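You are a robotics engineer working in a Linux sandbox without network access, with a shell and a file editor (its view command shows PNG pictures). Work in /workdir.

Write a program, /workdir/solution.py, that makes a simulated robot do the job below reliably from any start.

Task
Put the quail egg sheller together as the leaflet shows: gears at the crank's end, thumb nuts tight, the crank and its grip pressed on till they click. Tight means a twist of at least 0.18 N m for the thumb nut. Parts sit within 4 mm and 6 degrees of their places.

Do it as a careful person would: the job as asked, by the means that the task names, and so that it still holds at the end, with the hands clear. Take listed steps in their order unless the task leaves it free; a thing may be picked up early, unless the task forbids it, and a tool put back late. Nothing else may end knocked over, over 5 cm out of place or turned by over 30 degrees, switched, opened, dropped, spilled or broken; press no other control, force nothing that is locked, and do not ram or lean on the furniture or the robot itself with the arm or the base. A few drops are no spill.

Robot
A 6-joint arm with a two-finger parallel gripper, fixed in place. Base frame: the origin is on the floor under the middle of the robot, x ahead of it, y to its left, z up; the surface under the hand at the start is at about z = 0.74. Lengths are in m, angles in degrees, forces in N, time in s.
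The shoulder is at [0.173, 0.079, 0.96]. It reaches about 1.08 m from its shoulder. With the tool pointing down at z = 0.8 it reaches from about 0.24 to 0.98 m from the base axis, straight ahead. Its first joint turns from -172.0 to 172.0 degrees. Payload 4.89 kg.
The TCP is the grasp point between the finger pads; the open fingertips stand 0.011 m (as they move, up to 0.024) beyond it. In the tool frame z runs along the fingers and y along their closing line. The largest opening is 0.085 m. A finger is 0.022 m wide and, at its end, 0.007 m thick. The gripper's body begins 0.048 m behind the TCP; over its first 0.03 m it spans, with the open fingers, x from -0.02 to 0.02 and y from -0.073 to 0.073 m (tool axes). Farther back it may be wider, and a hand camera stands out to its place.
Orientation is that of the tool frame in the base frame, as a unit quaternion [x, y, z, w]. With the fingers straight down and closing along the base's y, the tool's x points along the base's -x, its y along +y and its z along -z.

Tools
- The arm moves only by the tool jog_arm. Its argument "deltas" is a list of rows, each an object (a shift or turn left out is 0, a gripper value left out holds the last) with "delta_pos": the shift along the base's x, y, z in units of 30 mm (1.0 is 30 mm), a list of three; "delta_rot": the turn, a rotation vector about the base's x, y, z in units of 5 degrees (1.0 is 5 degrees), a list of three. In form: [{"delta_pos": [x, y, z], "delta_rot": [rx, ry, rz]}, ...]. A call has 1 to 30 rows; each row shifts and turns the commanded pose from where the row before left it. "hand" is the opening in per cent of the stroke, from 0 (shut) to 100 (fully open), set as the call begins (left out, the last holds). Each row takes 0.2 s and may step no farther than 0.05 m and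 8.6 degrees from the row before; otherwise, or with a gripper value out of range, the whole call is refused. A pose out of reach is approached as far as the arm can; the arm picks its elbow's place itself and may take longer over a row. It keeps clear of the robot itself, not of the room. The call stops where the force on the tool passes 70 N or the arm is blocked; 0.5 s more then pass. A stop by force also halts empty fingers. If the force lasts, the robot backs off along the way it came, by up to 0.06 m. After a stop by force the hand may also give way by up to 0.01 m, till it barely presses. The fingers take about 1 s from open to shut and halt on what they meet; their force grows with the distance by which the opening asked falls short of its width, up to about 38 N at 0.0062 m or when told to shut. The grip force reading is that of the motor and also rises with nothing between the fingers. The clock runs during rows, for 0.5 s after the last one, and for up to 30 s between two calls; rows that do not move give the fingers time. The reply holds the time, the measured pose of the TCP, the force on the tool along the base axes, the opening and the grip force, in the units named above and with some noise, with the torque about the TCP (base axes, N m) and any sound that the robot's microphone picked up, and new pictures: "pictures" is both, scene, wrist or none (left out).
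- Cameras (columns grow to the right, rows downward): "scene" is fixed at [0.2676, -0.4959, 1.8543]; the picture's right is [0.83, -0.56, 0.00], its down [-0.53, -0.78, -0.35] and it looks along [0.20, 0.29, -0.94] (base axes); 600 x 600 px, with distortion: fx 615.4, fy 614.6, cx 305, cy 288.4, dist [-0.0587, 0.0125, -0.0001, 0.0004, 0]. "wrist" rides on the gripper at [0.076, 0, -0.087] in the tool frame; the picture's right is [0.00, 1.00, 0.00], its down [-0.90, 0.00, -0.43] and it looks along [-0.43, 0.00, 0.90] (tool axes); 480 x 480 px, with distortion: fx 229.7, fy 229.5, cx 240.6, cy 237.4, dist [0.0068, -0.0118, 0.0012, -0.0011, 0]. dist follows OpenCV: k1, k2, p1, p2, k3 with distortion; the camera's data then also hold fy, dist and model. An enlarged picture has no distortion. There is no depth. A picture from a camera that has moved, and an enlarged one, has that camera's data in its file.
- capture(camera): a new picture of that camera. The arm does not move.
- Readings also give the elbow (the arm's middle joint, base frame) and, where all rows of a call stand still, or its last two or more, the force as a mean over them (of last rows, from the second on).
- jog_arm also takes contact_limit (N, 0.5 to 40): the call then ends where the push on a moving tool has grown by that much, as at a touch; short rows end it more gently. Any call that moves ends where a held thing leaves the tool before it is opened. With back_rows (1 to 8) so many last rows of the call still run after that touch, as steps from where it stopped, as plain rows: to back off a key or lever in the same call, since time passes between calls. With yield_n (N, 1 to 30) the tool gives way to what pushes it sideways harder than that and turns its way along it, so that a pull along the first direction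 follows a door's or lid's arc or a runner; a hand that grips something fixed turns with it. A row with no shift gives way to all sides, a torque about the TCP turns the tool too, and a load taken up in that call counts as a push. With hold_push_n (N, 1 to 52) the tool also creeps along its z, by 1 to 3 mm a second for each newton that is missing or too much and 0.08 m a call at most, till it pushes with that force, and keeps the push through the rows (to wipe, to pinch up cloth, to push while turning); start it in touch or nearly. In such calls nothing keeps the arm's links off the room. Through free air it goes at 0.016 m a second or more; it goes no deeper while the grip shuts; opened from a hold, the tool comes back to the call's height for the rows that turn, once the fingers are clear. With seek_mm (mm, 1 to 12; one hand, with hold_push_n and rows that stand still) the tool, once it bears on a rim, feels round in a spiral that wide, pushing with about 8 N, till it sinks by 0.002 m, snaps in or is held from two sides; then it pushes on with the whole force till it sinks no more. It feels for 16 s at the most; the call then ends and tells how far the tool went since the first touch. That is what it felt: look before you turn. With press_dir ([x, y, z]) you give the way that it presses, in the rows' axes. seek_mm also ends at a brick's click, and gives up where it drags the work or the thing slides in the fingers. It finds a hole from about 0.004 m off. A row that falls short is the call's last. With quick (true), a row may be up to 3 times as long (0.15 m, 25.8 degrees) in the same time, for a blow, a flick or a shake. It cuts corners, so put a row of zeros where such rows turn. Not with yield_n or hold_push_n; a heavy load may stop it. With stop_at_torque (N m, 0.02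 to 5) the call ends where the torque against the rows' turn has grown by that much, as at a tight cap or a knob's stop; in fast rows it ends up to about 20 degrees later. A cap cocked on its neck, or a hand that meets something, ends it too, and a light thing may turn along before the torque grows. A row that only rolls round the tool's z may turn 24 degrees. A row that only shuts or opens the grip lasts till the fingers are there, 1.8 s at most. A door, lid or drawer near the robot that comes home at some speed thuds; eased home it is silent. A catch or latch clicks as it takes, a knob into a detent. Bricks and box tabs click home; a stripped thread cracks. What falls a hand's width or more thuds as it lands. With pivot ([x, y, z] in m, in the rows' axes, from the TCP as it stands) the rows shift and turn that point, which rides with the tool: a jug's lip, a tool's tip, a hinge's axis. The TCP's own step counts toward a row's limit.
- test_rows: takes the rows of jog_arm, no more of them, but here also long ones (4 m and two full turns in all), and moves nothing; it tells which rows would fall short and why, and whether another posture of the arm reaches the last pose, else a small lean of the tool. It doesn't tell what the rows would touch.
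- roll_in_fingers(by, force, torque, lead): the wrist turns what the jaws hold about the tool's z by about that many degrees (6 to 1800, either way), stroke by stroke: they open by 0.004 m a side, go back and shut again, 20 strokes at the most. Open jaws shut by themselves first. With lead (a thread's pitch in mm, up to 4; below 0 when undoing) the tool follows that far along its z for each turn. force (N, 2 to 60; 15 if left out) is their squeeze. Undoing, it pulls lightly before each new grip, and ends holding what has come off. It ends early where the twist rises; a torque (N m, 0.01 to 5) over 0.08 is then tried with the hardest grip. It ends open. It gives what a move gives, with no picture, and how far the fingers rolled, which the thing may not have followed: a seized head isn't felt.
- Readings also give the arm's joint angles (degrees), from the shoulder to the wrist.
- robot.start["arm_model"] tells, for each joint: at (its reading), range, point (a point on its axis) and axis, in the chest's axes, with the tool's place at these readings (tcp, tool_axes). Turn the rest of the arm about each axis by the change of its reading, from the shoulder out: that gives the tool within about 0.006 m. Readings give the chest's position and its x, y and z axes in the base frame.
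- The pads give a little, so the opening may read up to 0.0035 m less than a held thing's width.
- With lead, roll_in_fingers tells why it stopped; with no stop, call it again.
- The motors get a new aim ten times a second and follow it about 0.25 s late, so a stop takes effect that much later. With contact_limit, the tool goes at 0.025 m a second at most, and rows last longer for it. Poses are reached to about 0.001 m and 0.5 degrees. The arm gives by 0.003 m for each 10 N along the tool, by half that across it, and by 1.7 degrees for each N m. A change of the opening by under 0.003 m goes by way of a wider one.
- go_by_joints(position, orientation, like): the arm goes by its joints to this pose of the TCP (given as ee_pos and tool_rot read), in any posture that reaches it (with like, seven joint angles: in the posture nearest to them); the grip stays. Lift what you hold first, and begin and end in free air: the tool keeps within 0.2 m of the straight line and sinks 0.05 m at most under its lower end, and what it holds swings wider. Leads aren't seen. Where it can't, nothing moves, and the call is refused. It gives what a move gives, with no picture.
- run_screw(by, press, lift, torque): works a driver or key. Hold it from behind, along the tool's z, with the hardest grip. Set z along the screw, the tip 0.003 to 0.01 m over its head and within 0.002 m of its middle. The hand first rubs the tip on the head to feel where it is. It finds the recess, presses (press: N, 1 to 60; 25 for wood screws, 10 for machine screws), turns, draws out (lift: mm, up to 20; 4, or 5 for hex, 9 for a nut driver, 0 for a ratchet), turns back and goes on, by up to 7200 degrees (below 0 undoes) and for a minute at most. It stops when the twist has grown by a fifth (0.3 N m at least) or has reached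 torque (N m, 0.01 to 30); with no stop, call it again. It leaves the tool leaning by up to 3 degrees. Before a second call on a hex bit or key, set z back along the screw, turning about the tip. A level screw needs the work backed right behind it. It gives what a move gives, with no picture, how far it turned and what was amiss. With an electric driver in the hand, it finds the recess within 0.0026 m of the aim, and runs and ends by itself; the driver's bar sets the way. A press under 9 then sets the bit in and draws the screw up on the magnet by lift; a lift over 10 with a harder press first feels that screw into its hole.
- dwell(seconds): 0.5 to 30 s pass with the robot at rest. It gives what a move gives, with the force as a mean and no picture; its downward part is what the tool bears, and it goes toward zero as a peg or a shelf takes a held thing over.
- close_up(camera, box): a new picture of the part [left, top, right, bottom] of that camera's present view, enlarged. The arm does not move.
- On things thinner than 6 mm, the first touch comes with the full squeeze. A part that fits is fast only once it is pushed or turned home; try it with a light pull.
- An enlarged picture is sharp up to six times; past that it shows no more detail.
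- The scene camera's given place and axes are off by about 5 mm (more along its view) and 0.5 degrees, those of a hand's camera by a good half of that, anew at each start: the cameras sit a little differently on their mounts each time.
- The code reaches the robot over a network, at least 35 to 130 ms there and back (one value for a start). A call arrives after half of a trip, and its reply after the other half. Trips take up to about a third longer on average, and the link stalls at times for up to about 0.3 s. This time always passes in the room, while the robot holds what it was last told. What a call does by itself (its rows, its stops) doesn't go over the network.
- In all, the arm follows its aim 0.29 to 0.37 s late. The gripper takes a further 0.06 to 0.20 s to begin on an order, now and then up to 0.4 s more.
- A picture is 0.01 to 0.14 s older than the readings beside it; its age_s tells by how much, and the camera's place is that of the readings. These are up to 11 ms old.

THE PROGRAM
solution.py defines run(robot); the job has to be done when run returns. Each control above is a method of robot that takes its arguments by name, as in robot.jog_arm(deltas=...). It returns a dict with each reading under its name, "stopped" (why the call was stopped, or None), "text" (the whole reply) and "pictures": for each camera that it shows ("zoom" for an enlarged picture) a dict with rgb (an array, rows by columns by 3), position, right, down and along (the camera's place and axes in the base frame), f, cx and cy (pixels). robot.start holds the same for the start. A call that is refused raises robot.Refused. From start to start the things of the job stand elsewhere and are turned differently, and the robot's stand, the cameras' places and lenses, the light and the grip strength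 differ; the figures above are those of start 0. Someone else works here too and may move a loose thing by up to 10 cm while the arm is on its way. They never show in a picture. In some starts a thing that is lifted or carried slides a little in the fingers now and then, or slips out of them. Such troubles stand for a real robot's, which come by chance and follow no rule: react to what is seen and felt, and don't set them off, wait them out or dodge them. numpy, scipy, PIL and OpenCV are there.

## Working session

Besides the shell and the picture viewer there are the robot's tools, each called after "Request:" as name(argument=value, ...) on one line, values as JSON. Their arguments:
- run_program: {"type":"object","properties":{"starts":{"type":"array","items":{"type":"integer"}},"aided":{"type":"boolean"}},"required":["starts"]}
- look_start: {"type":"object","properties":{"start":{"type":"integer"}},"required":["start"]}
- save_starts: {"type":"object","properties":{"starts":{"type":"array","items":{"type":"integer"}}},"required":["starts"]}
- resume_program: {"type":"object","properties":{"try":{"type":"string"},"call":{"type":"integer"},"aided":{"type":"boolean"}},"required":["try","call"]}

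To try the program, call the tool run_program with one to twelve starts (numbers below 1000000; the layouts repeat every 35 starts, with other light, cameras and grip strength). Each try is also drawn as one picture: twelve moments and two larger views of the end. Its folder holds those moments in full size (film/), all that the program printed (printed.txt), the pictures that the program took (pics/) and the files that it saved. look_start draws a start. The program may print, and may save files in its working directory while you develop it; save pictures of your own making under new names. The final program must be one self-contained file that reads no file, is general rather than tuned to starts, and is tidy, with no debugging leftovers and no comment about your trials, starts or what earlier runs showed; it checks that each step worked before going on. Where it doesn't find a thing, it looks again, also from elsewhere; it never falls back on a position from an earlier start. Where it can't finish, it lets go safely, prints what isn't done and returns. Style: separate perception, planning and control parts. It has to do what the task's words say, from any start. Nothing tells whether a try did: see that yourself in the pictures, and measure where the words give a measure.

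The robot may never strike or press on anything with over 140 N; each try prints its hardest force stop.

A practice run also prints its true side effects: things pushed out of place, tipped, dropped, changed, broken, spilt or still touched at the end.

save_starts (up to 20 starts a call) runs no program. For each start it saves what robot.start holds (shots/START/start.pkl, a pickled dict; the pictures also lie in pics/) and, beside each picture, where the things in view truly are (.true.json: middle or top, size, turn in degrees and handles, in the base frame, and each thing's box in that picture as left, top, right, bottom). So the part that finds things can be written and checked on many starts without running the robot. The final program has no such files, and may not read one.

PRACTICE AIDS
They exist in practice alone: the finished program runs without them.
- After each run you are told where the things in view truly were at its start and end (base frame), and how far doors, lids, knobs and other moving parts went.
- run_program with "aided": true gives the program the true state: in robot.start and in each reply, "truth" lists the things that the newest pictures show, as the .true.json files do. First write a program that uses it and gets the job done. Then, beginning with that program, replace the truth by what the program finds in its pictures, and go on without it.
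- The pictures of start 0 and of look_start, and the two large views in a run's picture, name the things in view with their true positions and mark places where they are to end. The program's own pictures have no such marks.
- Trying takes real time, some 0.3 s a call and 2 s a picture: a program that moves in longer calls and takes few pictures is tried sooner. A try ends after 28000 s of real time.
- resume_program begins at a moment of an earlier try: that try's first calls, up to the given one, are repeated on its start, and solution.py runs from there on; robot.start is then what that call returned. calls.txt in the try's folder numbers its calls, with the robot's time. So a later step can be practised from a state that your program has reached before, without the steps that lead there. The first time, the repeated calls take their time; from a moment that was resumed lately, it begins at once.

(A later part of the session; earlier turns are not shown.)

View /workdir/tmp/m.png

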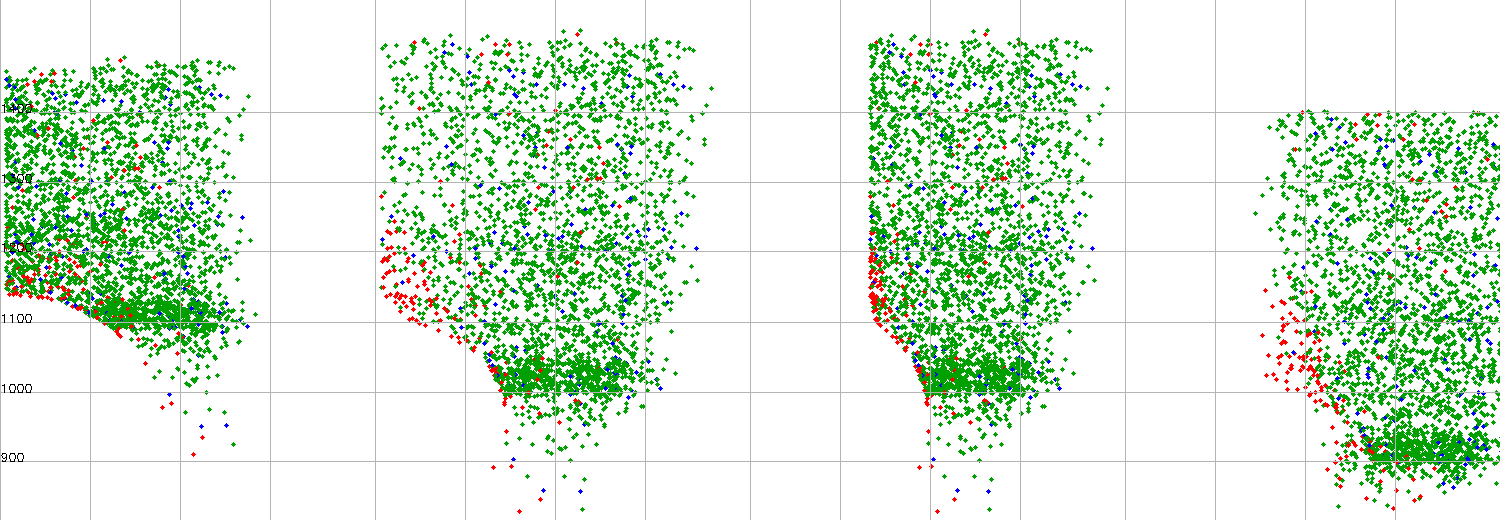

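```bash
cd /workdir && ls && wc -l src/*.py && cat src/f_kin.py
```

```text
build.sh
data
dev
old
pics
runs
shots
solution.py
src
start0
tmp
   199 src/a_geometry.py
   161 src/b_shapes.py
   102 src/b_tkinds.py
   209 src/c_view.py
   342 src/d_search.py
    71 src/e_eye.py
   180 src/f_kin.py
   311 src/g_grasp.py
   295 src/h_arm.py
   377 src/i_job.py
  2247 total


# ==================================================================================================
# Planning: the arm's reach, clearance, paths and grasps
# ==================================================================================================

DOWN = from_axes(-X, -Z, np.zeros(3))
WRIST_RADIUS, STAND_RADIUS = 60.0, 165.0
STAND_OFF = 42.0                # from so far back the hand comes straight on to a part


def tool_pose(position, yaw, pitch=0.0):
    """The tool pointing down, pitched towards its camera's side and then turned about the vertical."""
    return shift(*position) @ turn(Z * yaw) @ turn(Y * pitch) @ DOWN


def lean_and_yaw(pose):
    """Splits a tool pose's turn into a lean (a rotation vector) and a turn about the vertical."""
    lean = swing(-Z, pose[:3, 2])
    return rotation_vector(lean), heading(-(inverse(lean) @ pose)[:3, 0])


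class Kinematics:
    """The arm's joints, from the model that the robot gives of itself."""

    def __init__(self, start):
        model = start["arm_model"]
        chest = from_axes(start["chest axes"][0], start["chest axes"][2],
                          np.array(start["chest position"]) * 1000)
        self.moving = np.flatnonzero(length(np.array(model["axis"])) > 0.5)
        self.axes = unit(np.array(model["axis"])[self.moving] @ chest[:3, :3].T)
        self.points = apply(chest, np.array(model["point"])[self.moving] * 1000)
        self.zero = np.array(model["at"])[self.moving]
        self.limits = np.array(model["range"])[self.moving]
        self.tool = chest @ from_axes(model["tool_axes"][0], model["tool_axes"][2],
                                      np.array(model["tcp"]) * 1000)

    def forward(self, joints):
        """The tool's pose, and each joint's place and axis."""
        chain, points, axes = np.eye(4), [], []
        for axis, point, angle in zip(self.axes, self.points, joints - self.zero):
            points.append(apply(chain, point))
            axes.append(chain[:3, :3] @ axis)
            chain = chain @ turn(axis * angle, point)
        return chain @ self.tool, np.array(points), np.array(axes)

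    def solve(self, goal, joints):
        """The joint angles for a pose, in the posture of the given ones; None if out of reach."""
        for _ in range(30):
            pose, points, axes = self.forward(joints)
            error = np.r_[(goal[:3, 3] - pose[:3, 3]) / 300,
                          cv2.Rodrigues(goal[:3, :3] @ pose[:3, :3].T)[0][:, 0]]
            if length(error) < 3e-3:
                return joints
            jacobian = np.column_stack([np.cross(axes, pose[:3, 3] - points) / 300, axes]).T
            step = np.linalg.solve(jacobian.T @ jacobian + 1e-4 * np.eye(6), jacobian.T @ error)
            joints = joints + np.degrees(step) / max(1.0, np.abs(step).max() / 0.5)
        return None

    def posture(self, goal):
        """The joint angles for a pose, elbow up, well within their ranges and clear of the robot, or None."""
        swung = heading(goal[:3, 3] - self.points[0]) - heading(self.tool[:3, 3] - self.points[0])
        spun = lean_and_yaw(goal)[1] - lean_and_yaw(self.tool)[1]
        joints = self.solve(goal, self.zero + [swung, 0, 0, 0, 0, swung - spun])
        if joints is None or self._cramped(joints):
            return None
        joints[-1] = wrapped(joints[-1])
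        room = np.minimum(joints - self.limits[:, 0], self.limits[:, 1] - joints)
        return joints if np.all(room > (8, 8, 4, 8, 8, 14)) and min(joints[[2, 4]]) > 18 else None

    def _cramped(self, joints):
        """Whether the wrist comes near the first joint's axis or, lower down, near the robot's stand."""
        wrist = self.wrist(joints)
        by_axis = length(wrist[:, :2] - self.points[0, :2]) < WRIST_RADIUS + 40
        by_stand = (length(wrist[:, :2]) < WRIST_RADIUS + STAND_RADIUS) & (wrist[:, 2] < self.points[0, 2] + 90)
        return np.any(by_axis | by_stand)

    def wrist(self, joints):
        """Points along the forearm's end and the wrist, each the middle of a ball of WRIST_RADIUS."""
        points = self.forward(joints)[1]
        return np.array([(points[2] + 3 * points[3]) / 4, points[3], points[3:5].mean(0), points[4], points[5]])


@functools.lru_cache(maxsize=None)
def hand_planes(gap):
    """The planes that bound the hand's pieces, as seven rows of coefficients for each piece."""
    pieces = []
    for corners, x0, x1 in hand_pieces(gap):
        corners = np.asarray(corners, float)
        normals = unit(np.roll(corners, -1, axis=0) - corners)[:, ::-1] * (1, -1)
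        planes = [(0, *normal, -normal @ corner) for normal, corner in zip(normals, corners)
                  if abs(corner[0]) > 1e-6 or normal[0] > -0.99]
        pieces.append(np.resize([(-1, 0, 0, x0), (1, 0, 0, -x1), *planes], (7, 4)))
    return np.array(pieces, np.float32)


def hand_clearance(tool, gap, points):
    """How far, up to 15 mm, the hand at a pose and an opening keeps from all these points."""
    x, y, z = apply(inverse(tool), points).T
    near = (np.abs(x - 20) < 95) & (np.abs(y) < 92) & (z < 40)
    folded = np.array([x[near], np.abs(y[near]), z[near], np.ones(near.sum())], np.float32)
    return (hand_planes(round(gap, 1)) @ folded).max(1).min(initial=15.0)


@functools.lru_cache(maxsize=None)
def hand_points(gap):
    """Points along the edges of the hand's pieces."""
    half = np.array([(x, *corner) for corners, x0, x1 in hand_pieces(gap) for corner in corners
                     for x in np.linspace(x0, x1, 2 + int((x1 - x0) / 20))])
    return np.concatenate([half, half * (1, -1, 1)])


class Terrain:
    """The height of whatever stands on the table, widened by a margin."""
    CELL, CORNER, SIZE = 5.0, np.array([-200.0, -1200.0]), 420

    def __init__(self, things, table, margin=15):
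        heights = np.full((self.SIZE, self.SIZE), table)
        for thing in things:
            np.maximum.at(heights, self._cells(thing.points), thing.points[:, 2])
        self.heights = ndimage.maximum_filter(heights, 2 * int(margin / self.CELL) + 1)

    def _cells(self, points):
        return tuple(np.clip((points[:, :2] - self.CORNER) / self.CELL, 0, self.SIZE - 1).astype(int).T)

    def under(self, points):
        return self.heights[self._cells(points)]

    def headroom(self, points):
        return (points[:, 2] - self.under(points)).min()


def straight(start, end, step=45.0):
    """Poses along a line, no farther apart than a step and than a row may turn."""
    count = int(max(length(end[:3, 3] - start[:3, 3]) / step, turned(start, end) / 8)) + 1
    return [blend(start, end, (index + 1) / count) for index in range(count)]


def route(start, goal, spin, body, terrain, headroom):
    """Poses from start to goal that turn by about the spin and keep the body over the terrain."""
    (lean, yaw), (goal_lean, goal_yaw) = lean_and_yaw(start), lean_and_yaw(goal)
    spin = spin + wrapped(goal_yaw - yaw - spin)
    way = goal[:3, 3] - start[:3, 3]
    count = 3 * (int(max(length(way) / 42, (abs(spin) + length(goal_lean - lean)) / 7.5)) + 1)
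    poses = [shift(*start[:3, 3] + share * way) @ turn(lean + share * (goal_lean - lean))
             @ turn(Z * (yaw + share * spin)) @ DOWN for share in np.linspace(0, 1, count + 1)]
    needs = ndimage.maximum_filter1d([pose[2, 3] + headroom - terrain.headroom(apply(pose, body))
                                      for pose in poses], 7)
    arch = np.minimum(np.maximum.accumulate(needs), np.maximum.accumulate(needs[::-1])[::-1])
    stops = [shift(z=max(height - pose[2, 3], 0)) @ pose for pose, height in zip(poses, arch)][::3]
    path = straight(start, stops[0]) + stops[:1] if stops[0][2, 3] > start[2, 3] + 1 else []
    for here, there in zip(stops, stops[1:]):
        path += straight(here, there)
    return path + (stops[-1:] + straight(stops[-1], goal, 25) if stops[-1][2, 3] > goal[2, 3] else [])


def descent(top, bottom, gates, pace, doubt):
    """Heights from top to bottom, a row for each: at the slow pace near the gates, else in long strides."""
    heights = []
    while top > bottom:
        near = any(-doubt - 1 < top - gate < doubt + 4 for gate in gates)
        top = max(top - (pace if near else 4), bottom)
        heights.append(top)
    return heights


def nearest_on(path, point):
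    """The pose along a path that comes nearest to a point."""
    poses = []
    for here, there in zip(path, path[1:]):
        way = there[:3, 3] - here[:3, 3]
        poses.append(blend(here, there, np.clip((point - here[:3, 3]) @ way / (way @ way + 1e-9), 0, 1)))
    return min(poses, key=lambda pose: length(pose[:3, 3] - point))


def next_nudge(pull, tried):
    """The small sideways shift, not yet tried, that lies nearest to where the felt forces point."""
    nudges = [0.9 * (a * X + b * towards(60)) for a, b in itertools.product(range(-3, 4), repeat=2)]
    return min((nudge for nudge in nudges if all(length(nudge - other) > 0.1 for other in tried)),
               key=lambda nudge: length(nudge - pull) + 0.3 * length(nudge))
```

```bash
cd /workdir && cat tmp/t24.py; cat tmp/t23.py; cat build.sh; cat dev/ed.py
```

```text
import pickle,re,collections,numpy as np
D=pickle.load(open('runs/022_start24/probe.pkl','rb'))+pickle.load(open('runs/022_start1/probe.pkl','rb'))
C=collections.Counter(re.sub(r'-?[\d.]+','#',d[4])[:150] for d in D)
for k,n in C.most_common(12): print(n,repr(k))
print(D[0][3],D[-1][3])
import cv2
im=np.full((520,1500,3),255,np.uint8)
for d in D:
    ok='short' not in d[4] or 'no row' in d[4]; col=(0,160,0) if ok else (0,0,255) if 'body' in d[4] else (255,0,0)
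    for k,i in enumerate((0,1,3,4)):
        p=d[2][i]; cv2.circle(im,(int(k*375+np.hypot(*(p[:2]-d[3][:2]))*0.9),int((1560-p[2])*0.7)),2,col,-1)
for k in range(4):
    for r in (0,100,200,300): cv2.line(im,(int(k*375+r*.9),0),(int(k*375+r*.9),520),(180,180,180))
for z in range(900,1500,100): cv2.line(im,(0,int((1560-z)*.7)),(1500,int((1560-z)*.7)),(180,180,180)); cv2.putText(im,str(z),(0,int((1560-z)*.7)),0,.4,(0,0,0))
cv2.imwrite('tmp/m.png',im)
exec(open('dev/lib.py').read())
S=pickle.load(open('shots/24/start.pkl','rb')); K=Kinematics(S)
def show(goal,tag=''):
    swung = heading(goal[:3, 3] - K.points[0]) - heading(K.tool[:3, 3] - K.points[0]); spun = lean_and_yaw(goal)[1] - lean_and_yaw(K.tool)[1]
    j=K.solve(goal,K.zero + [swung, 0, 0, 0, 0, swung - spun])
    if j is None: print(goal[:3,3],None); return
    W=K.wrist(j); print(tag,goal[:3,3].round(),j.round(),length(W[:,:2]-K.points[0,:2]).round(),length(W[:,:2]).round(),W[:,2].round(),K.posture(goal) is not None)
for z in (800,760):
  for x in (240,270,300,330,360,390): show(tool_pose((x,0,z),0))
#!/bin/bash
cd /workdir
if [ "$1" = final ]; then cat src/*.py > solution.py; else cat dev/head.py src/*.py dev/tail.py $1 > solution.py; fi
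python -m py_compile solution.py && rm -rf __pycache__ && wc -l solution.py
def sub(f,a,b):
    f=f if '/' in f else next(__import__('glob').iglob(f'/workdir/src/{f}*.py'))
    s=open(f).read(); assert s.count(a)==1,(f,s.count(a),a); open(f,'w').write(s.replace(a,b))
def between(f,a,b,new):
    f=f if '/' in f else next(__import__('glob').iglob(f'/workdir/src/{f}*.py'))
    s=open(f).read(); i=s.index(a); j=s.index(b,i+1) if b else len(s); open(f,'w').write(s[:i]+new+s[j:])
```

```bash
cd /workdir && cat src/g_grasp.py
```

```text
@dataclass(eq=False)
class Grasp:
    """A way to hold a part: the tool's pose in the part's own frame, and the width between the pads."""
    pose: np.ndarray
    width: float
    cost: float = 0.0
    fitting: bool = True        # the part can be fitted when it is held so

    @property
    def by_edges(self):
        """Whether it spans a flat-lying pane, which the fingertips must reach right down to the ground for."""
        return self.width > FULL_GAP - 10


def pinches(centre, width, depths, cost=0.0, closing=Y, approach=-Z, pitches=(0,), asides=(0,), fitting=True):
    """Grasps across a point, with the fingertips so deep beyond it and pitched about the closing line."""
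    level = from_axes(np.cross(closing, approach), approach, centre)
    return [Grasp(level @ turn(Y * pitch) @ shift(aside, 0, depth - fingertip(width)) @ turn(Z * half), width,
                  cost + 0.4 * (depths[0] - depth) + 0.2 * abs(aside), fitting)
            for depth, pitch, aside, half in itertools.product(depths, pitches, asides, (0, 180))]


def turning_pinches(centre, width, depths, closing=Y):
    """Slanted grasps, by which a part can be laid on another side."""
    pitches = [side * pitch for pitch in (30, 45, 60, 90, 120, 135, 150) for side in (1, -1)] + [180]
    return pinches(centre, width, depths, 2.0, closing, pitches=pitches, asides=(0, 4, -4), fitting=False)


def end_pinches(height):
    """Grasps by both ends, to move a round part that has rolled up against something."""
    return pinches((0, 0, height / 2), height, (4, 0, -2.5), 8.0, Z, -X, asides=(0, 5, -5), fitting=False)


def roller_pinches(middle, width):
    return [grasp for x in (0, -16, 16, -34, 34)
            for grasp in pinches((middle + x, 0, 0), width, (5, 3.5), abs(x) / 10)
            + pinches((middle + x, 0, 0), width, (2.2,), 5 + abs(x) / 10)]


def edge_pinches():
    """Grasps across a fallen pane: slanted ones to stand it on end by, and upright ones to move it by."""
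    ways = [(0, (25, 40, 55), 4), (22, (25, 40, 55), 10), (0, (0,), 4), (35, (0,), 6), (-60, (0,), 7), (60, (0,), 7)]
    return [grasp for x, pitches, cost in ways
            for grasp in pinches((x, 0, 40.1), 80, (4, -0.5), cost, -Z, Y, pitches, (11,), False)]


SLANTS = (15, -15, 30, -30)
GRASPS = {
    "catcher": (pinches((0, 0, 36), 55, (12, 8)) + pinches((0, 0, 36), 55, (10,), 2, pitches=SLANTS)
                + pinches((0, 25, 32), 3.4, (7,), 5, unit([0, 1, -0.125]), unit([0, -0.125, -1]))
                + turning_pinches((0, 0, 32), 54, (10, 5, 0))),
    "pan": (pinches((0, 0, 10), 58, (4, 1)) + pinches((0, 28, 10), 2, (4, 1), 2)
            + turning_pinches((0, 0, 9), 58, (4, 0))),
    "roller": roller_pinches(4, 22),
    "spiral": roller_pinches(9, 19),
    "pane": pinches((0, 0, 74), 3, (7, 5, 3)) + pinches((0, 0, 74), 3, (7, 4), 4, pitches=(45, 32)) + edge_pinches(),
    "cover": pinches((-24, 4, 15), 16, (7.5, 4)) + pinches((-24, 4, 15), 16, (3,), 3, pitches=SLANTS),
    "nut": pinches((0, 0, 11), 27.4, (5.5, 3)) + turning_pinches((0, 0, 10), 27.4, (5, 2, 0)) + end_pinches(17),
    "shaft": (pinches((0, 0, 100), 14, (9,))
              + pinches((0, 0, 100), 14, (5, 2, 0), 3, pitches=(*SLANTS, 45, -45, 60, -60), asides=(0, 4, -4))
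              + turning_pinches((0, 0, 86), 14, (5, 2)) + turning_pinches((0, 0, 33), 14, (4,))),
    "hopper": (pinches((0, 0, 28), 54, (6, 0)) + pinches((0, 0, 28), 54, (6,), 2, pitches=SLANTS)
               + pinches((0, 25.2, 35), 3.6, (6,), 5) + turning_pinches((0, 0, 23), 54, (8, 3))),
    "crank": (pinches((0, 0, 9), 21.6, (6, 3)) + turning_pinches((0, 0, 8), 21.6, (4, 1))
              + turning_pinches((16.5, 0, 7), 54.6, (3, 0, -2), X)),
    "stopper": (pinches((0, 0, 18), 15.7, (5, 3)) + pinches((0, 0, 19), 15.7, (4, 2), 2, pitches=SLANTS)
                + turning_pinches((0, 0, 8.7), 53.7, (6, 2))),
    "grip": pinches((0, 0, 15), 17.9, (7, 2)) + turning_pinches((0, 0, 13), 17.9, (5, 2, 0)) + end_pinches(27),
}


@functools.lru_cache(maxsize=None)
def grasps_of(kind, fitting):
    """The grasps, the best first, in which the hand keeps clear of the part and, if asked, can fit it."""
    return [grasp for grasp in sorted(GRASPS[kind.name], key=lambda grasp: grasp.cost) if grasp.fitting >= fitting
            and hand_clearance(grasp.pose, min(grasp.width + 6, FULL_GAP), kind.shape.points) >= 0.5]


@dataclass
class Reach:
    """A grasp at one pose of its part, how far the fingers can open there, and how far above it they must stay."""
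    grasp: Grasp
    pose: np.ndarray
    opening: float
    rise: float = 0.0
    cost: float = 0.0

    @property
    def tool(self):
        return self.pose @ self.grasp.pose


@dataclass
class Step:
    """One part's way into the sheller."""
    name: str
    kind: str
    base: str                   # the step whose part it sits on
    place: np.ndarray           # its pose on that part
    gates: tuple                # heights over the seat at which it enters something, the highest first
    guided: float = 2.5         # the height from which it can go nowhere but to its seat
    finish: str = None          # "screw" or "click"

    def seat(self, world):
        return world.seated[self.base].pose @ self.place

    def begun(self, world, thing):
        """Whether a part is already on what it goes on, though perhaps not home."""
        there = inverse(self.seat(world)) @ thing.pose
        return length(there[:2, 3]) < 11 and -6 < there[2, 3] < self.gates[0] - 4 and there[2, 2] > 0.98


def leaflet_steps(far):
    """The steps in the leaflet's order; of a pair, the part on the frame's far side (y = ±1) comes first."""
    def pair(kind, place, *rest):
        return [Step(f"{which} {kind}", kind, "frame", shift(side * place[0], side * place[1], place[2]), *rest)
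                for which, side in (("first", far), ("second", -far))]

    return [Step("catcher", "catcher", "frame", shift(*RING, FLOOR), (7,)),
            Step("pan", "pan", "frame", shift(z=FLOOR), (WALL_TOP - FLOOR, 4.5)),
            *pair("roller", (0, ROLLER_Y, ROLLER_Z), (59, 50, 14), 8),
            Step("spiral", "spiral", "frame", shift(0, SPIRAL_Y, SPIRAL_Z), (38, 30, 24), 10),
            *pair("pane", (0, PANE_Y, FLOOR), (WALL_TOP - FLOOR,), 45),
            Step("cover", "cover", "frame", shift(z=WALL_TOP), (STUD_TOP - WALL_TOP,), 10),
            *pair("nut", (*STUD, COVER_TOP), (STUD_TOP - COVER_TOP, 7), 9, "screw"),
            Step("shaft", "shaft", "frame", shift(*BUSH, FLOOR), (COVER_TOP - FLOOR, 64, 16.5, 10.5), 12),
            Step("hopper", "hopper", "cover", shift(*MOUTH, -2.3), (7.3,)),
            Step("crank", "crank", "shaft", shift(z=108), (12,), 14, "click"),
            Step("stopper", "stopper", "hopper", shift(z=34.3), (7.5,)),
            Step("grip", "grip", "crank", shift(CRANK_ARM, 0, 8.5), (16.5,), 18.5, "click")]


class Site:
    """Some poses of a thing (each with a cost) at which the hand may take it up or let it go."""

    def __init__(self, planner, thing, poses, taking, rises=(0,)):
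        self.kinematics, self.table, self.poses, self.rises = planner.kinematics, planner.world.table, poses, rises
        self.slacks, self.least = ((9, 5, 3), 1.0) if taking else ((6, 3, 1.8), 0.4)
        centre, others = poses[0][0][:3, 3], planner.world.without(thing)
        x, y = np.mgrid[-160:160:4, -160:160:4].reshape(2, -1) + centre[:2, None]
        points = np.concatenate([np.column_stack([x, y, np.full(x.size, self.table)])]
                                + [other.points for other in others])
        self.all_round = cKDTree(points[::8])
        points = points[length(points - centre) < 230]
        self.obstacles = points[points[:, 2] > ground(points, others, self.table) - 1]

    def best(self, grasp):
        """The best reach for a grasp that the hand has room for and the arm gets to, or None."""
        options, best = [], None
        for pose, cost in self.poses:
            tool = pose @ grasp.pose
            lean = angle_between(tool[:3, 2], -Z)
            if lean < 63:
                cost += (lean / 35) ** 2 + abs(lean_and_yaw(tool)[1] - heading(tool[:3, 3])) / 250
                options += [(cost + 0.4 * rise, pose, rise) for rise in self.rises]
        for cost, pose, rise in sorted(options, key=lambda option: option[0]):
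            if best and best.cost < cost + 1.5:
                break
            cramp, opening = self._opening(shift(z=rise) @ pose @ grasp.pose, grasp.width)
            if cost + cramp < (best.cost if best else np.inf) and self._within_reach(pose @ grasp.pose):
                best = Reach(grasp, pose, opening, rise, cost + cramp)
        return best

    def _opening(self, tool, width):
        """How cramped the hand is at a pose, and how far it had best open there."""
        options, ups = [(np.inf, width)], (0, 25, 50, 80) if angle_between(tool[:3, 2], -Z) > 12 else (0,)
        way = [shift(z=up) @ tool @ shift(z=-back) for up in ups for back in (0, 20, STAND_OFF)]
        for slack in self.slacks if hand_clearance(tool, width, self.obstacles) >= self.least else ():
            opening = min(width + 2 * slack, FULL_GAP)
            room = min(hand_clearance(pose, opening, self.obstacles) for pose in way)
            if room >= self.least:
                options.append((6 / (room + 0.5) + 6 / slack, opening))
            if room > 4:
                break
        return min(options)

    def _within_reach(self, tool):
        joints, beyond = self.kinematics.posture(tool), (shift(z=90) @ tool, tool @ shift(z=-STAND_OFF))
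        if joints is None or any(self.kinematics.posture(pose) is None for pose in beyond):
            return False
        wrist = self.kinematics.wrist(joints)
        return min(self.all_round.query(wrist)[0].min(), wrist[:, 2].min() - self.table) > WRIST_RADIUS + 8


class Planner:
    """Chooses grasps, places to lay things down and places to look from."""

    def __init__(self, kinematics, world, eye):
        self.kinematics, self.world, self.eye = kinematics, world, eye

    def terrain(self, margin=15, floor=35):
        return Terrain(self.world.without(), self.world.table + floor, margin)

    def start_site(self, thing, pose):
        return Site(self, thing, [(pose @ like, 0.0) for like in thing.kind.likes(15)], True)

    def transfer(self, thing, goal, fitting, spoilt=()):
        """The best pair of reaches that takes a thing to a site, or None; spoilt grasps are the last choice."""
        start, best, lowest = self.start_site(thing, thing.pose), None, np.inf
        for grasp in grasps_of(thing.kind, fitting):
            cost = grasp.cost + 3 * spoilt.count(grasp) ** 2
            take = cost + 3 <= lowest and start.best(grasp)
            leave = take and goal.best(grasp)
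            if leave and cost + take.cost + leave.cost < lowest:
                best, lowest = (take, leave), cost + take.cost + leave.cost
        return best

    def seat_site(self, thing, step, near=None):
        """A part's seat as a site; if a pose is given, the part is best turned as it is there."""
        poses = [step.seat(self.world) @ like for like in thing.kind.likes(10 if thing.kind.long else 15)]
        rises = [rise for rise in (0, 3, 6, 9) if rise < step.guided and not (rise and step.finish)]
        return Site(self, thing, [(pose, 0.0 if near is None else turned(pose, near) / 10) for pose in poses],
                    False, rises)

    def to_seat(self, thing, step, spoilt=()):
        return self.transfer(thing, self.seat_site(thing, step), True, spoilt)

    def prop_sites(self, thing):
        """The sites at which a thing's holder can prop it up."""
        for holder, prop in itertools.product(self.world.all(thing.kind.holder), thing.kind.props):
            yield Site(self, thing, [(holder.pose @ prop @ like, 0.0) for like in thing.kind.likes()], False)

    def open_sites(self, thing):
        """Sites in the open for a thing, the right way up first, and best turned otherwise than it is now."""
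        kind, place = thing.kind, self.free_place(thing)
        ups = [*kind.ups] + [-up for up in kind.ups if kind.thin] + [turn(tilt)[:3, 2] for tilt in kind.topples]
        terrain = Terrain(self.world.without(thing), self.world.table, 5)
        for up in sorted(ups, key=lambda up: angle_between(up, kind.ups[0])):
            stance = Stance(kind.shape, swing(up, Z)).pose
            poses = [shift(*place) @ turn(Z * yaw) @ stance for yaw in range(0, 360, 30)]
            yield Site(self, thing, [(pose, 3.0 * (kind.apart(pose, thing.pose)[1] < 70)
                                      - terrain.headroom(apply(pose, kind.shape.points))) for pose in poses], False)

    def to_free_place(self, thing, spoilt=(), step=None):
        """Reaches that lay a thing down elsewhere, as nearly the right way up as one move can."""
        seat = step and self.seat_site(thing, step)
        onward = [grasp for grasp in grasps_of(thing.kind, True) if seat and seat.best(grasp)]
        for site in itertools.chain(self.prop_sites(thing), self.open_sites(thing)):
            if self.transfer(thing, site, False):
                site.poses = [(pose, cost + 20 * (not any(map(self.start_site(thing, pose).best, onward))))
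                              for pose, cost in site.poses]
                return self.transfer(thing, site, False, spoilt)
        return None

    def free_place(self, thing):
        """A point on level ground near a thing and in easy reach, with room all round it."""
        world, others = self.world, self.world.without(thing)
        x, y = np.mgrid[250:900:5, -850:450:5]
        points = np.column_stack([x.ravel(), y.ravel(), np.zeros(x.size)])
        points[:, 2] = ground(points, others, world.table)
        area = ((work_area(others) - (250, -850)) / 5)[..., ::-1].astype(int)
        inside = cv2.fillConvexPoly(np.zeros(x.shape, np.uint8), area, 1)
        heights = points[:, 2].reshape(x.shape)
        even = (inside > 0) & (ndimage.maximum_filter(heights, 5) == ndimage.minimum_filter(heights, 5))
        bare = Terrain(others, world.table, 0).under(points).reshape(x.shape) < world.table + BOARD + 2
        level_room, free_room = (5 * ndimage.distance_transform_edt(mask).ravel() - thing.kind.shape.radius
                                 for mask in (even, bare))
        stretch = np.maximum(np.abs(length(points[:, :2] - self.kinematics.points[0, :2]) - 600) - 130, 0)
        merit = (3 * np.minimum(level_room, 25) + np.minimum(free_room, 90) + 5 * np.minimum(free_room, 0)
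                 - 0.05 * length(points - thing.centre) - stretch)
        return points[np.where((even & bare).ravel(), merit, -np.inf).argmax()]

    def shown(self, tool, screens, points, others):
        """The share of the points that the camera would see; the screens ride with the tool."""
        return self.eye.camera(tool, [apply(tool, screen) for screen in screens]).shows(points, others).mean()

    def viewpoints(self, thing, yaw, farther=0):
        """Three tool poses from which the empty hand's camera sees a thing from different sides."""
        terrain, others = self.terrain(), screens_near(thing, self.world.without())
        level = tool_pose((0, 0, 0), heading(thing.centre) + np.clip(wrapped(yaw - heading(thing.centre)), -100, 100))
        fingers, options = [hand_triangles(FULL_GAP)], []
        for side, slant in itertools.product(range(0, 360, 30), (0.38, 0.15, 0.65)):
            way = unit(slant * towards(side) - Z)
            aimed = swing(level[:3, :3] @ unit([-0.08, 0, 1]), way) @ level
            for distance in np.array([250, 310, 400]) + thing.kind.shape.radius / 2 + farther:
                tool = shift(*thing.centre - distance * way - (aimed @ CAMERA_IN_TOOL)[:3, 3]) @ aimed
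                if self.roomy(tool, terrain):
                    merit = self.shown(tool, fingers, thing.points[:60], others) - abs(slant - 0.38) - distance / 2000
                    options.append((merit, way, tool))
                    break
        if len(options) < 3:
            return [tool for _, _, tool in options]
        merits, ways, tools = map(np.array, zip(*options))
        threes = np.array(list(itertools.combinations(range(len(options)), 3)))
        apart = length(ways[threes] - ways[np.roll(threes, 1, axis=1)]).min(1)
        return list(tools[threes[(merits[threes].sum(1) + 4 * np.minimum(apart, 0.6)).argmax()]])

    def roomy(self, tool, terrain):
        """Whether the arm gets to a pose with its open hand and its wrist well above the terrain."""
        joints = self.kinematics.posture(tool)
        if joints is None:
            return False
        balls = self.kinematics.wrist(joints)[:, None] + WRIST_RADIUS * np.array([X, -X, Y, -Y, -Z])
        return terrain.headroom(np.concatenate([apply(tool, hand_points(FULL_GAP)), *balls])) > 35

    def side_views(self, tool, body, screens, sheller):
        """Two poses, turned like the tool, from which the camera sees the sheller past the held part."""
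        terrain, poses = self.terrain(), []
        ahead, aside = unit(tool[:3, 0] * (1, 1, 0)), unit(tool[:3, 1] * (1, 1, 0))
        for side in (1, -1):
            options = []
            for forward, sideways in itertools.product((-110, -55, 0, 55), (50, 110)):
                pose = shift(*forward * ahead + side * sideways * aside + 30 * Z) @ tool
                pose = shift(z=max(25 - terrain.headroom(apply(pose, body)), 0)) @ pose
                if self.kinematics.posture(pose) is not None:
                    merit = self.shown(pose, screens, sheller.points[:80], ())
                    options.append((merit - length(pose[:3, 3] - tool[:3, 3]) / 1000, pose))
            poses += [pose for _, pose in sorted(options, key=lambda option: -option[0])[:1]]
        return poses
```

```bash
cd /workdir && cat src/h_arm.py
```

```text
# ==================================================================================================
# Control: the arm, and the hand with what it holds
# ==================================================================================================

class Trouble(Exception):
    """Something did not go as planned; the step can be tried again."""


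class OutOfReach(Trouble):
    """The arm did not get to a pose, though it touched nothing."""


class Arm:
    """Moves the arm and the fingers, and keeps their latest readings."""

    def __init__(self, robot, kinematics):
        self.robot, self.kinematics = robot, kinematics
        self.clicked = False        # whether a click was heard since the fingers last took something
        self._read(robot.start)
        self.aim = self.pose        # the commanded pose, from which the next row goes on
        self.held_gap = None        # the opening at which the fingers shut on what they hold

    def _read(self, reply):
        self.pose = shift(*1000 * np.array(reply["ee_pos"]))
        self.pose[:3, :3] = Rotation.from_quat(reply["tool_rot"]).as_matrix()
        self.gap = 1000 * reply["finger_gap"]
        self.force = np.array(reply.get("mean force", reply["contact_force"]))
        self.joints = np.array(reply["joint angles"])[self.kinematics.moving]
        self.rolled = reply.get("fingers rolled", 0.0)
        self.clicked |= any(sound in str(reply.get("heard")) for sound in ("snap", "click"))

    def _call(self, control, **arguments):
        try:
            reply = control(**arguments)
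        except self.robot.Refused as refusal:
            raise Trouble(f"the robot refused a move ({refusal})") from refusal
        self._read(reply)
        return reply["stopped"] or ""

    def _unloaded(self):
        """Where the tool would be if nothing pushed on it."""
        along = self.pose[:3, 2]
        return shift(*-0.15 * (self.force + (self.force @ along) * along)) @ self.pose

    def _astray(self, aim):
        return length(self._unloaded()[:3, 3] - aim[:3, 3]) > 4 or turned(self.pose, aim) > 2

    def _aim_after(self, path, stopped, options):
        """The commanded pose after a call, from the rows and the readings together."""
        if "force on the tool changed" in stopped:
            return nearest_on(path, self.pose[:3, 3])
        if stopped or self._astray(path[-1]) or "hold_push_n" in options:
            return self._unloaded()
        slow = "contact_limit" in options or length(path[-1][:3, 3] - path[0][:3, 3]) < 10
        return blend(path[-1], self.pose, 0.0 if length(self.force + Z) > 2.5 else 0.3 if slow else 0.08)

    def follow(self, poses, opening=None, **options):
        """Goes through the poses, a row for each; gives why it was stopped, if it was."""
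        if opening is not None:
            options["hand"], self.held_gap = float(np.clip(100 * opening / FULL_GAP, 0, 100)), None
        for first in range(0, len(poses), 30):
            path = [self.aim, *poses[first:first + 30]]
            rows = [{"delta_pos": ((there[:3, 3] - here[:3, 3]) / 30).tolist(),
                     "delta_rot": (rotation_vector(there @ inverse(here)) / 5).tolist()}
                    for here, there in zip(path, path[1:])]
            stopped = self._call(self.robot.jog_arm, deltas=rows, **options)
            if not stopped and "hold_push_n" not in options and self._astray(path[-1]):
                stopped = self._call(self.robot.jog_arm, deltas=[{}] * 3)
            self.aim = self._aim_after(path, stopped, options)
            if self.held_gap and self.gap < max(self.held_gap - 12, 0.4 * self.held_gap):
                self.held_gap = None
                raise Trouble("it has slipped out of the fingers")
            if stopped:
                return stopped
        return ""

    def line(self, goal, step=45.0, **options):
        return self.follow(straight(self.aim, goal, step), **options)

    def rest(self, rows, **options):
        return self.follow([self.aim] * rows, **options)

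    def travel(self, goal, body, terrain, opening=None):
        """Goes to a pose over whatever stands between; the body is what rides with the tool."""
        joints = self.kinematics.posture(goal)
        if joints is None:
            raise OutOfReach("a pose is out of the arm's reach")
        for _ in range(2):
            change = joints - self.joints
            stopped = self.follow(route(self.aim, goal, change[0] - change[-1], body, terrain, 22) + [goal], opening)
            if length(goal[:3, 3] - self.pose[:3, 3]) < 6 and turned(goal, self.pose) < 3:
                return
            if "force" in stopped or "blocked" in stopped:
                raise Trouble(f"the arm met something ({stopped})")
        raise OutOfReach("the arm did not arrive")

    def ease_off(self):
        for _ in range(3):
            if length(self.force) > 3.5:
                self.follow([self.pose] * 3)

    def roll(self, angle, **options):
        """Turns what the fingers hold, stroke by stroke, and ends open; gives why it stopped, if it did."""
        stopped = self._call(self.robot.roll_in_fingers, by=angle, **options)
        self.aim, self.held_gap = self.pose, None
        return stopped


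class Hand:
    """The arm with its camera and whatever it holds, moving among the known things."""

    def __init__(self, robot):
        kinematics = Kinematics(robot.start)
        self.arm, self.eye, self.world = Arm(robot, kinematics), Eye(robot), World()
        self.planner = Planner(kinematics, self.world, self.eye)
        self.hold = None        # the held part's pose in the tool frame
        self.taken = None       # the reach by which it was taken up

    @property
    def grasp(self):
        return Grasp(inverse(self.hold), self.taken.grasp.width)

    def body(self):
        """Points of the hand and the held part, in the tool frame."""
        held = self.world.held
        if held is None:
            return np.concatenate([hand_points(FULL_GAP), hand_points(45), hand_points(10)])
        return np.concatenate([hand_points(round(self.arm.gap)), apply(self.hold, held.kind.shape.points[:400])])

    def screens(self, with_part=True):
        """What stands in the camera's view, in the tool frame."""
        held = self.world.held if with_part else None
        return [hand_triangles(self.arm.gap)] + ([apply(self.hold, held.kind.shape.triangles)] if held else [])

    def go(self, goal, opening=None):
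        """Travels to a pose; the fingers open wider only once they are above everything."""
        arm, terrain = self.arm, self.planner.terrain()
        sunk = -terrain.headroom(apply(arm.aim, self.body()))
        if opening is not None and opening > arm.gap + 3 and sunk > 0:
            arm.line(shift(z=sunk) @ arm.aim, 20)
        arm.travel(goal, self.body(), terrain, opening)

    def shoot(self, points, margin, with_part=True):
        tool = self.arm.pose
        return self.eye.shoot(tool, [apply(tool, screen) for screen in self.screens(with_part)], points[:300], margin)

    def visit(self, poses, points, margin, opening=None):
        """Pictures of some points from these poses, or from as near to them as the arm gets."""
        views, poses = [], list(poses)
        if not poses:
            raise Trouble("there is no place in reach to look from")
        while poses:
            poses.sort(key=lambda pose: length(pose[:3, 3] - self.arm.pose[:3, 3]) + 4 * turned(pose, self.arm.pose))
            with contextlib.suppress(OutOfReach):
                self.go(poses.pop(0), opening)
            views.append(self.shoot(points, margin))
        return views

    def look_round(self, thing, margin):
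        """Pictures of a thing, and of a margin round it, from three sides."""
        poses = self.planner.viewpoints(thing, lean_and_yaw(self.arm.pose)[1], max(margin - 60, 0))
        return self.visit(poses, thing.points, margin, FULL_GAP)

    def take(self, thing, reach):
        """Grasps a thing, after a last look at it from just above."""
        arm, kind = self.arm, thing.kind
        self.go(reach.tool @ shift(z=-STAND_OFF), reach.opening)
        view, screens = self.shoot(thing.points, 10), screens_near(thing, self.world.without())
        pose = refine([view], kind.shape, reach.pose, screens, Doubt((1, 1, 0.1), (0.05, 0.05, 0.3)), (1, 0.5, 0.3))
        if quality([view], kind, pose, screens) < 0.5 * thing.quality or kind.apart(pose, reach.pose)[0] > 3:
            raise Trouble(f"the {kind.name} has been moved")
        tool = blend(reach.pose, pose, 0.5) @ reach.grasp.pose
        touched = arm.line(tool @ shift(z=-24), 5, contact_limit=5) or arm.line(tool, 2.5, contact_limit=5)
        if not touched and length(arm.pose[:3, 3] - tool[:3, 3]) > 2:
            arm.follow([tool] * 3, contact_limit=5)
        if length(arm.pose[:3, 3] - tool[:3, 3]) > 3:
            arm.line(arm.aim @ shift(z=-30), 10)
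            self.world.stale = True
            raise Trouble(f"the fingers met something on the way to the {kind.name}")
        if reach.grasp.by_edges and arm.line(shift(z=-7) @ arm.aim, 0.4, contact_limit=2.5):
            arm.line(shift(z=1.2) @ arm.aim)
        arm.rest(1, opening=0)
        self.world.held, self.taken, self.hold = thing, reach, inverse(reach.grasp.pose)
        self.hold[[0, 2], 3] += (inverse(arm.pose) @ tool)[[0, 2], 3]
        if not max(reach.grasp.width - 5, 0.3 * reach.grasp.width) < arm.gap < reach.grasp.width + 4:
            self.release(reach.opening)
            raise Trouble(f"the fingers did not close on the {kind.name}")
        arm.held_gap, arm.clicked = arm.gap, False

    def lift(self):
        """Draws the held part straight up, out of whatever is round it; lets go of it if it is stuck."""
        arm, start = self.arm, self.arm.aim
        sunk = -self.planner.terrain(0, 0).headroom(apply(start @ self.hold, self.world.held.kind.shape.points))
        if arm.line(shift(z=max(sunk + 8, 20)) @ start, 4.5, contact_limit=9):
            arm.line(start, 2, contact_limit=15)
            self.release(self.taken.opening)
            raise Trouble("it does not come up")

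    def look_at_held(self):
        """Measures how the held part lies in the fingers; gives the view, which also shows what is under it."""
        arm, held = self.arm, self.world.held
        points = apply(arm.pose @ self.hold, held.kind.shape.points[:150])
        view = self.shoot(np.concatenate([points, points - 45 * Z]), 25, False)
        seen = in_fingers(view, held.kind, arm.pose @ self.hold, arm.pose @ shift(z=fingertip(arm.gap) - 6))
        if seen.quality < 0.25:
            raise Trouble("it is not in the fingers as it was")
        held.pose, held.quality, self.hold = seen.pose, seen.quality, inverse(arm.pose) @ seen.pose
        view.screens.append(held.triangles)
        return view

    def lower(self, tool, gates, floor, guided):
        """Lowers the held part towards a tool pose, feeling for the gates; gives whether it is then guided."""
        arm, kind = self.arm, self.world.held.kind
        limit, pace, probe = (2.2, 0.6, 0.8) if kind.long and kind.axis is not Z else (4, 1, 1.2)
        nudge, pull, tried, depths = np.zeros(3), np.zeros(3), [], []

        def sink():
            top, aim = arm.aim[2, 3] - tool[2, 3], shift(*nudge) @ tool
            heights = descent(top, floor, (*gates, 0), pace, 12 if kind.thin else 2)
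            return arm.follow([shift(z=height) @ aim for height in heights], contact_limit=limit)

        def back_off():
            raised = shift(z=2.5) @ arm.aim
            arm.follow([raised, shift(*nudge[:2], raised[2, 3] - tool[2, 3]) @ tool])

        above = shift(z=arm.aim[2, 3] - tool[2, 3]) @ tool
        arm.follow(straight(arm.aim, above, 5) + [above] * 3, contact_limit=6)
        weight, strayed = arm.force, 0
        for _ in range(27):
            touched = sink()
            off = arm.pose[:3, 3] - tool[:3, 3] - nudge
            if touched and length(off[:2]) > 1.8 and off[2] > 3 and strayed < 3:
                strayed += 1
                back_off()
                continue
            if not touched or off[2] < guided:
                return True
            arm.follow([shift(z=-probe) @ arm.aim] * 4)
            felt, height = arm.force - weight, arm.pose[2, 3] - tool[2, 3]
            if depths and height < min(depths) - 3:
                tried, depths = [], []
            if length(felt) < 0.7:
                continue
            tried, depths = tried + [nudge], depths + [height]
            if len(tried) > (7 if kind.long else 12):
                break
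            pull = pull + np.clip(0.4 * felt, -1, 1) * (1, 1, 0)
            nudge = next_nudge(pull, tried)
            back_off()
        if tried:
            nudge = tried[np.argmin(depths)]
            back_off()
            sink()
        return arm.pose[2, 3] - tool[2, 3] < guided + 2.5

    def release(self, opening):
        """Opens the fingers and draws them back along themselves."""
        arm, thing = self.arm, self.world.held
        arm.ease_off()
        thing.pose, self.world.held = arm.pose @ self.hold, None
        arm.rest(1, opening=opening)
        arm.line(arm.aim @ shift(z=-30), 5, contact_limit=10)

    def put_down(self, reach):
        """Sets the held part down gently at a reach's pose."""
        self.go(shift(z=40) @ reach.pose @ self.grasp.pose)
        with contextlib.suppress(Trouble):
            self.look_at_held()
        self.lower(reach.pose @ self.grasp.pose, (20, 14, 7) if self.world.held.kind.long else (5,), -12, 3)
        self.release(reach.opening)

    def let_go(self):
        """Gets the hand empty without letting anything fall, and notes where a lost part may lie."""
        arm, thing = self.arm, self.world.held
        if thing and arm.held_gap:
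            with contextlib.suppress(Trouble):
                self.lift()
                sites = () if thing.kind.long else self.planner.open_sites(thing)
                self.put_down(next(filter(None, (site.best(self.grasp) for site in sites)), self.taken))
        if self.world.held and arm.held_gap:
            with contextlib.suppress(Trouble):
                arm.line(shift(z=self.world.table - arm.aim[2, 3]) @ arm.aim, 3, contact_limit=4)
                self.release(arm.gap + 8)
        if self.world.held:
            thing.pose, thing.quality = arm.pose @ self.hold, 0.0
            thing.pose = shift(z=-max(self.planner.terrain(0, 0).headroom(thing.points), 0)) @ thing.pose
            self.world.held = None

    def withdraw(self):
        """Raises the empty hand clear of everything."""
        with contextlib.suppress(Trouble):
            room = self.planner.terrain().headroom(apply(self.arm.aim, self.body()))
            self.arm.line(shift(z=max(40 - room, 0)) @ self.arm.aim, 5, contact_limit=10)
```

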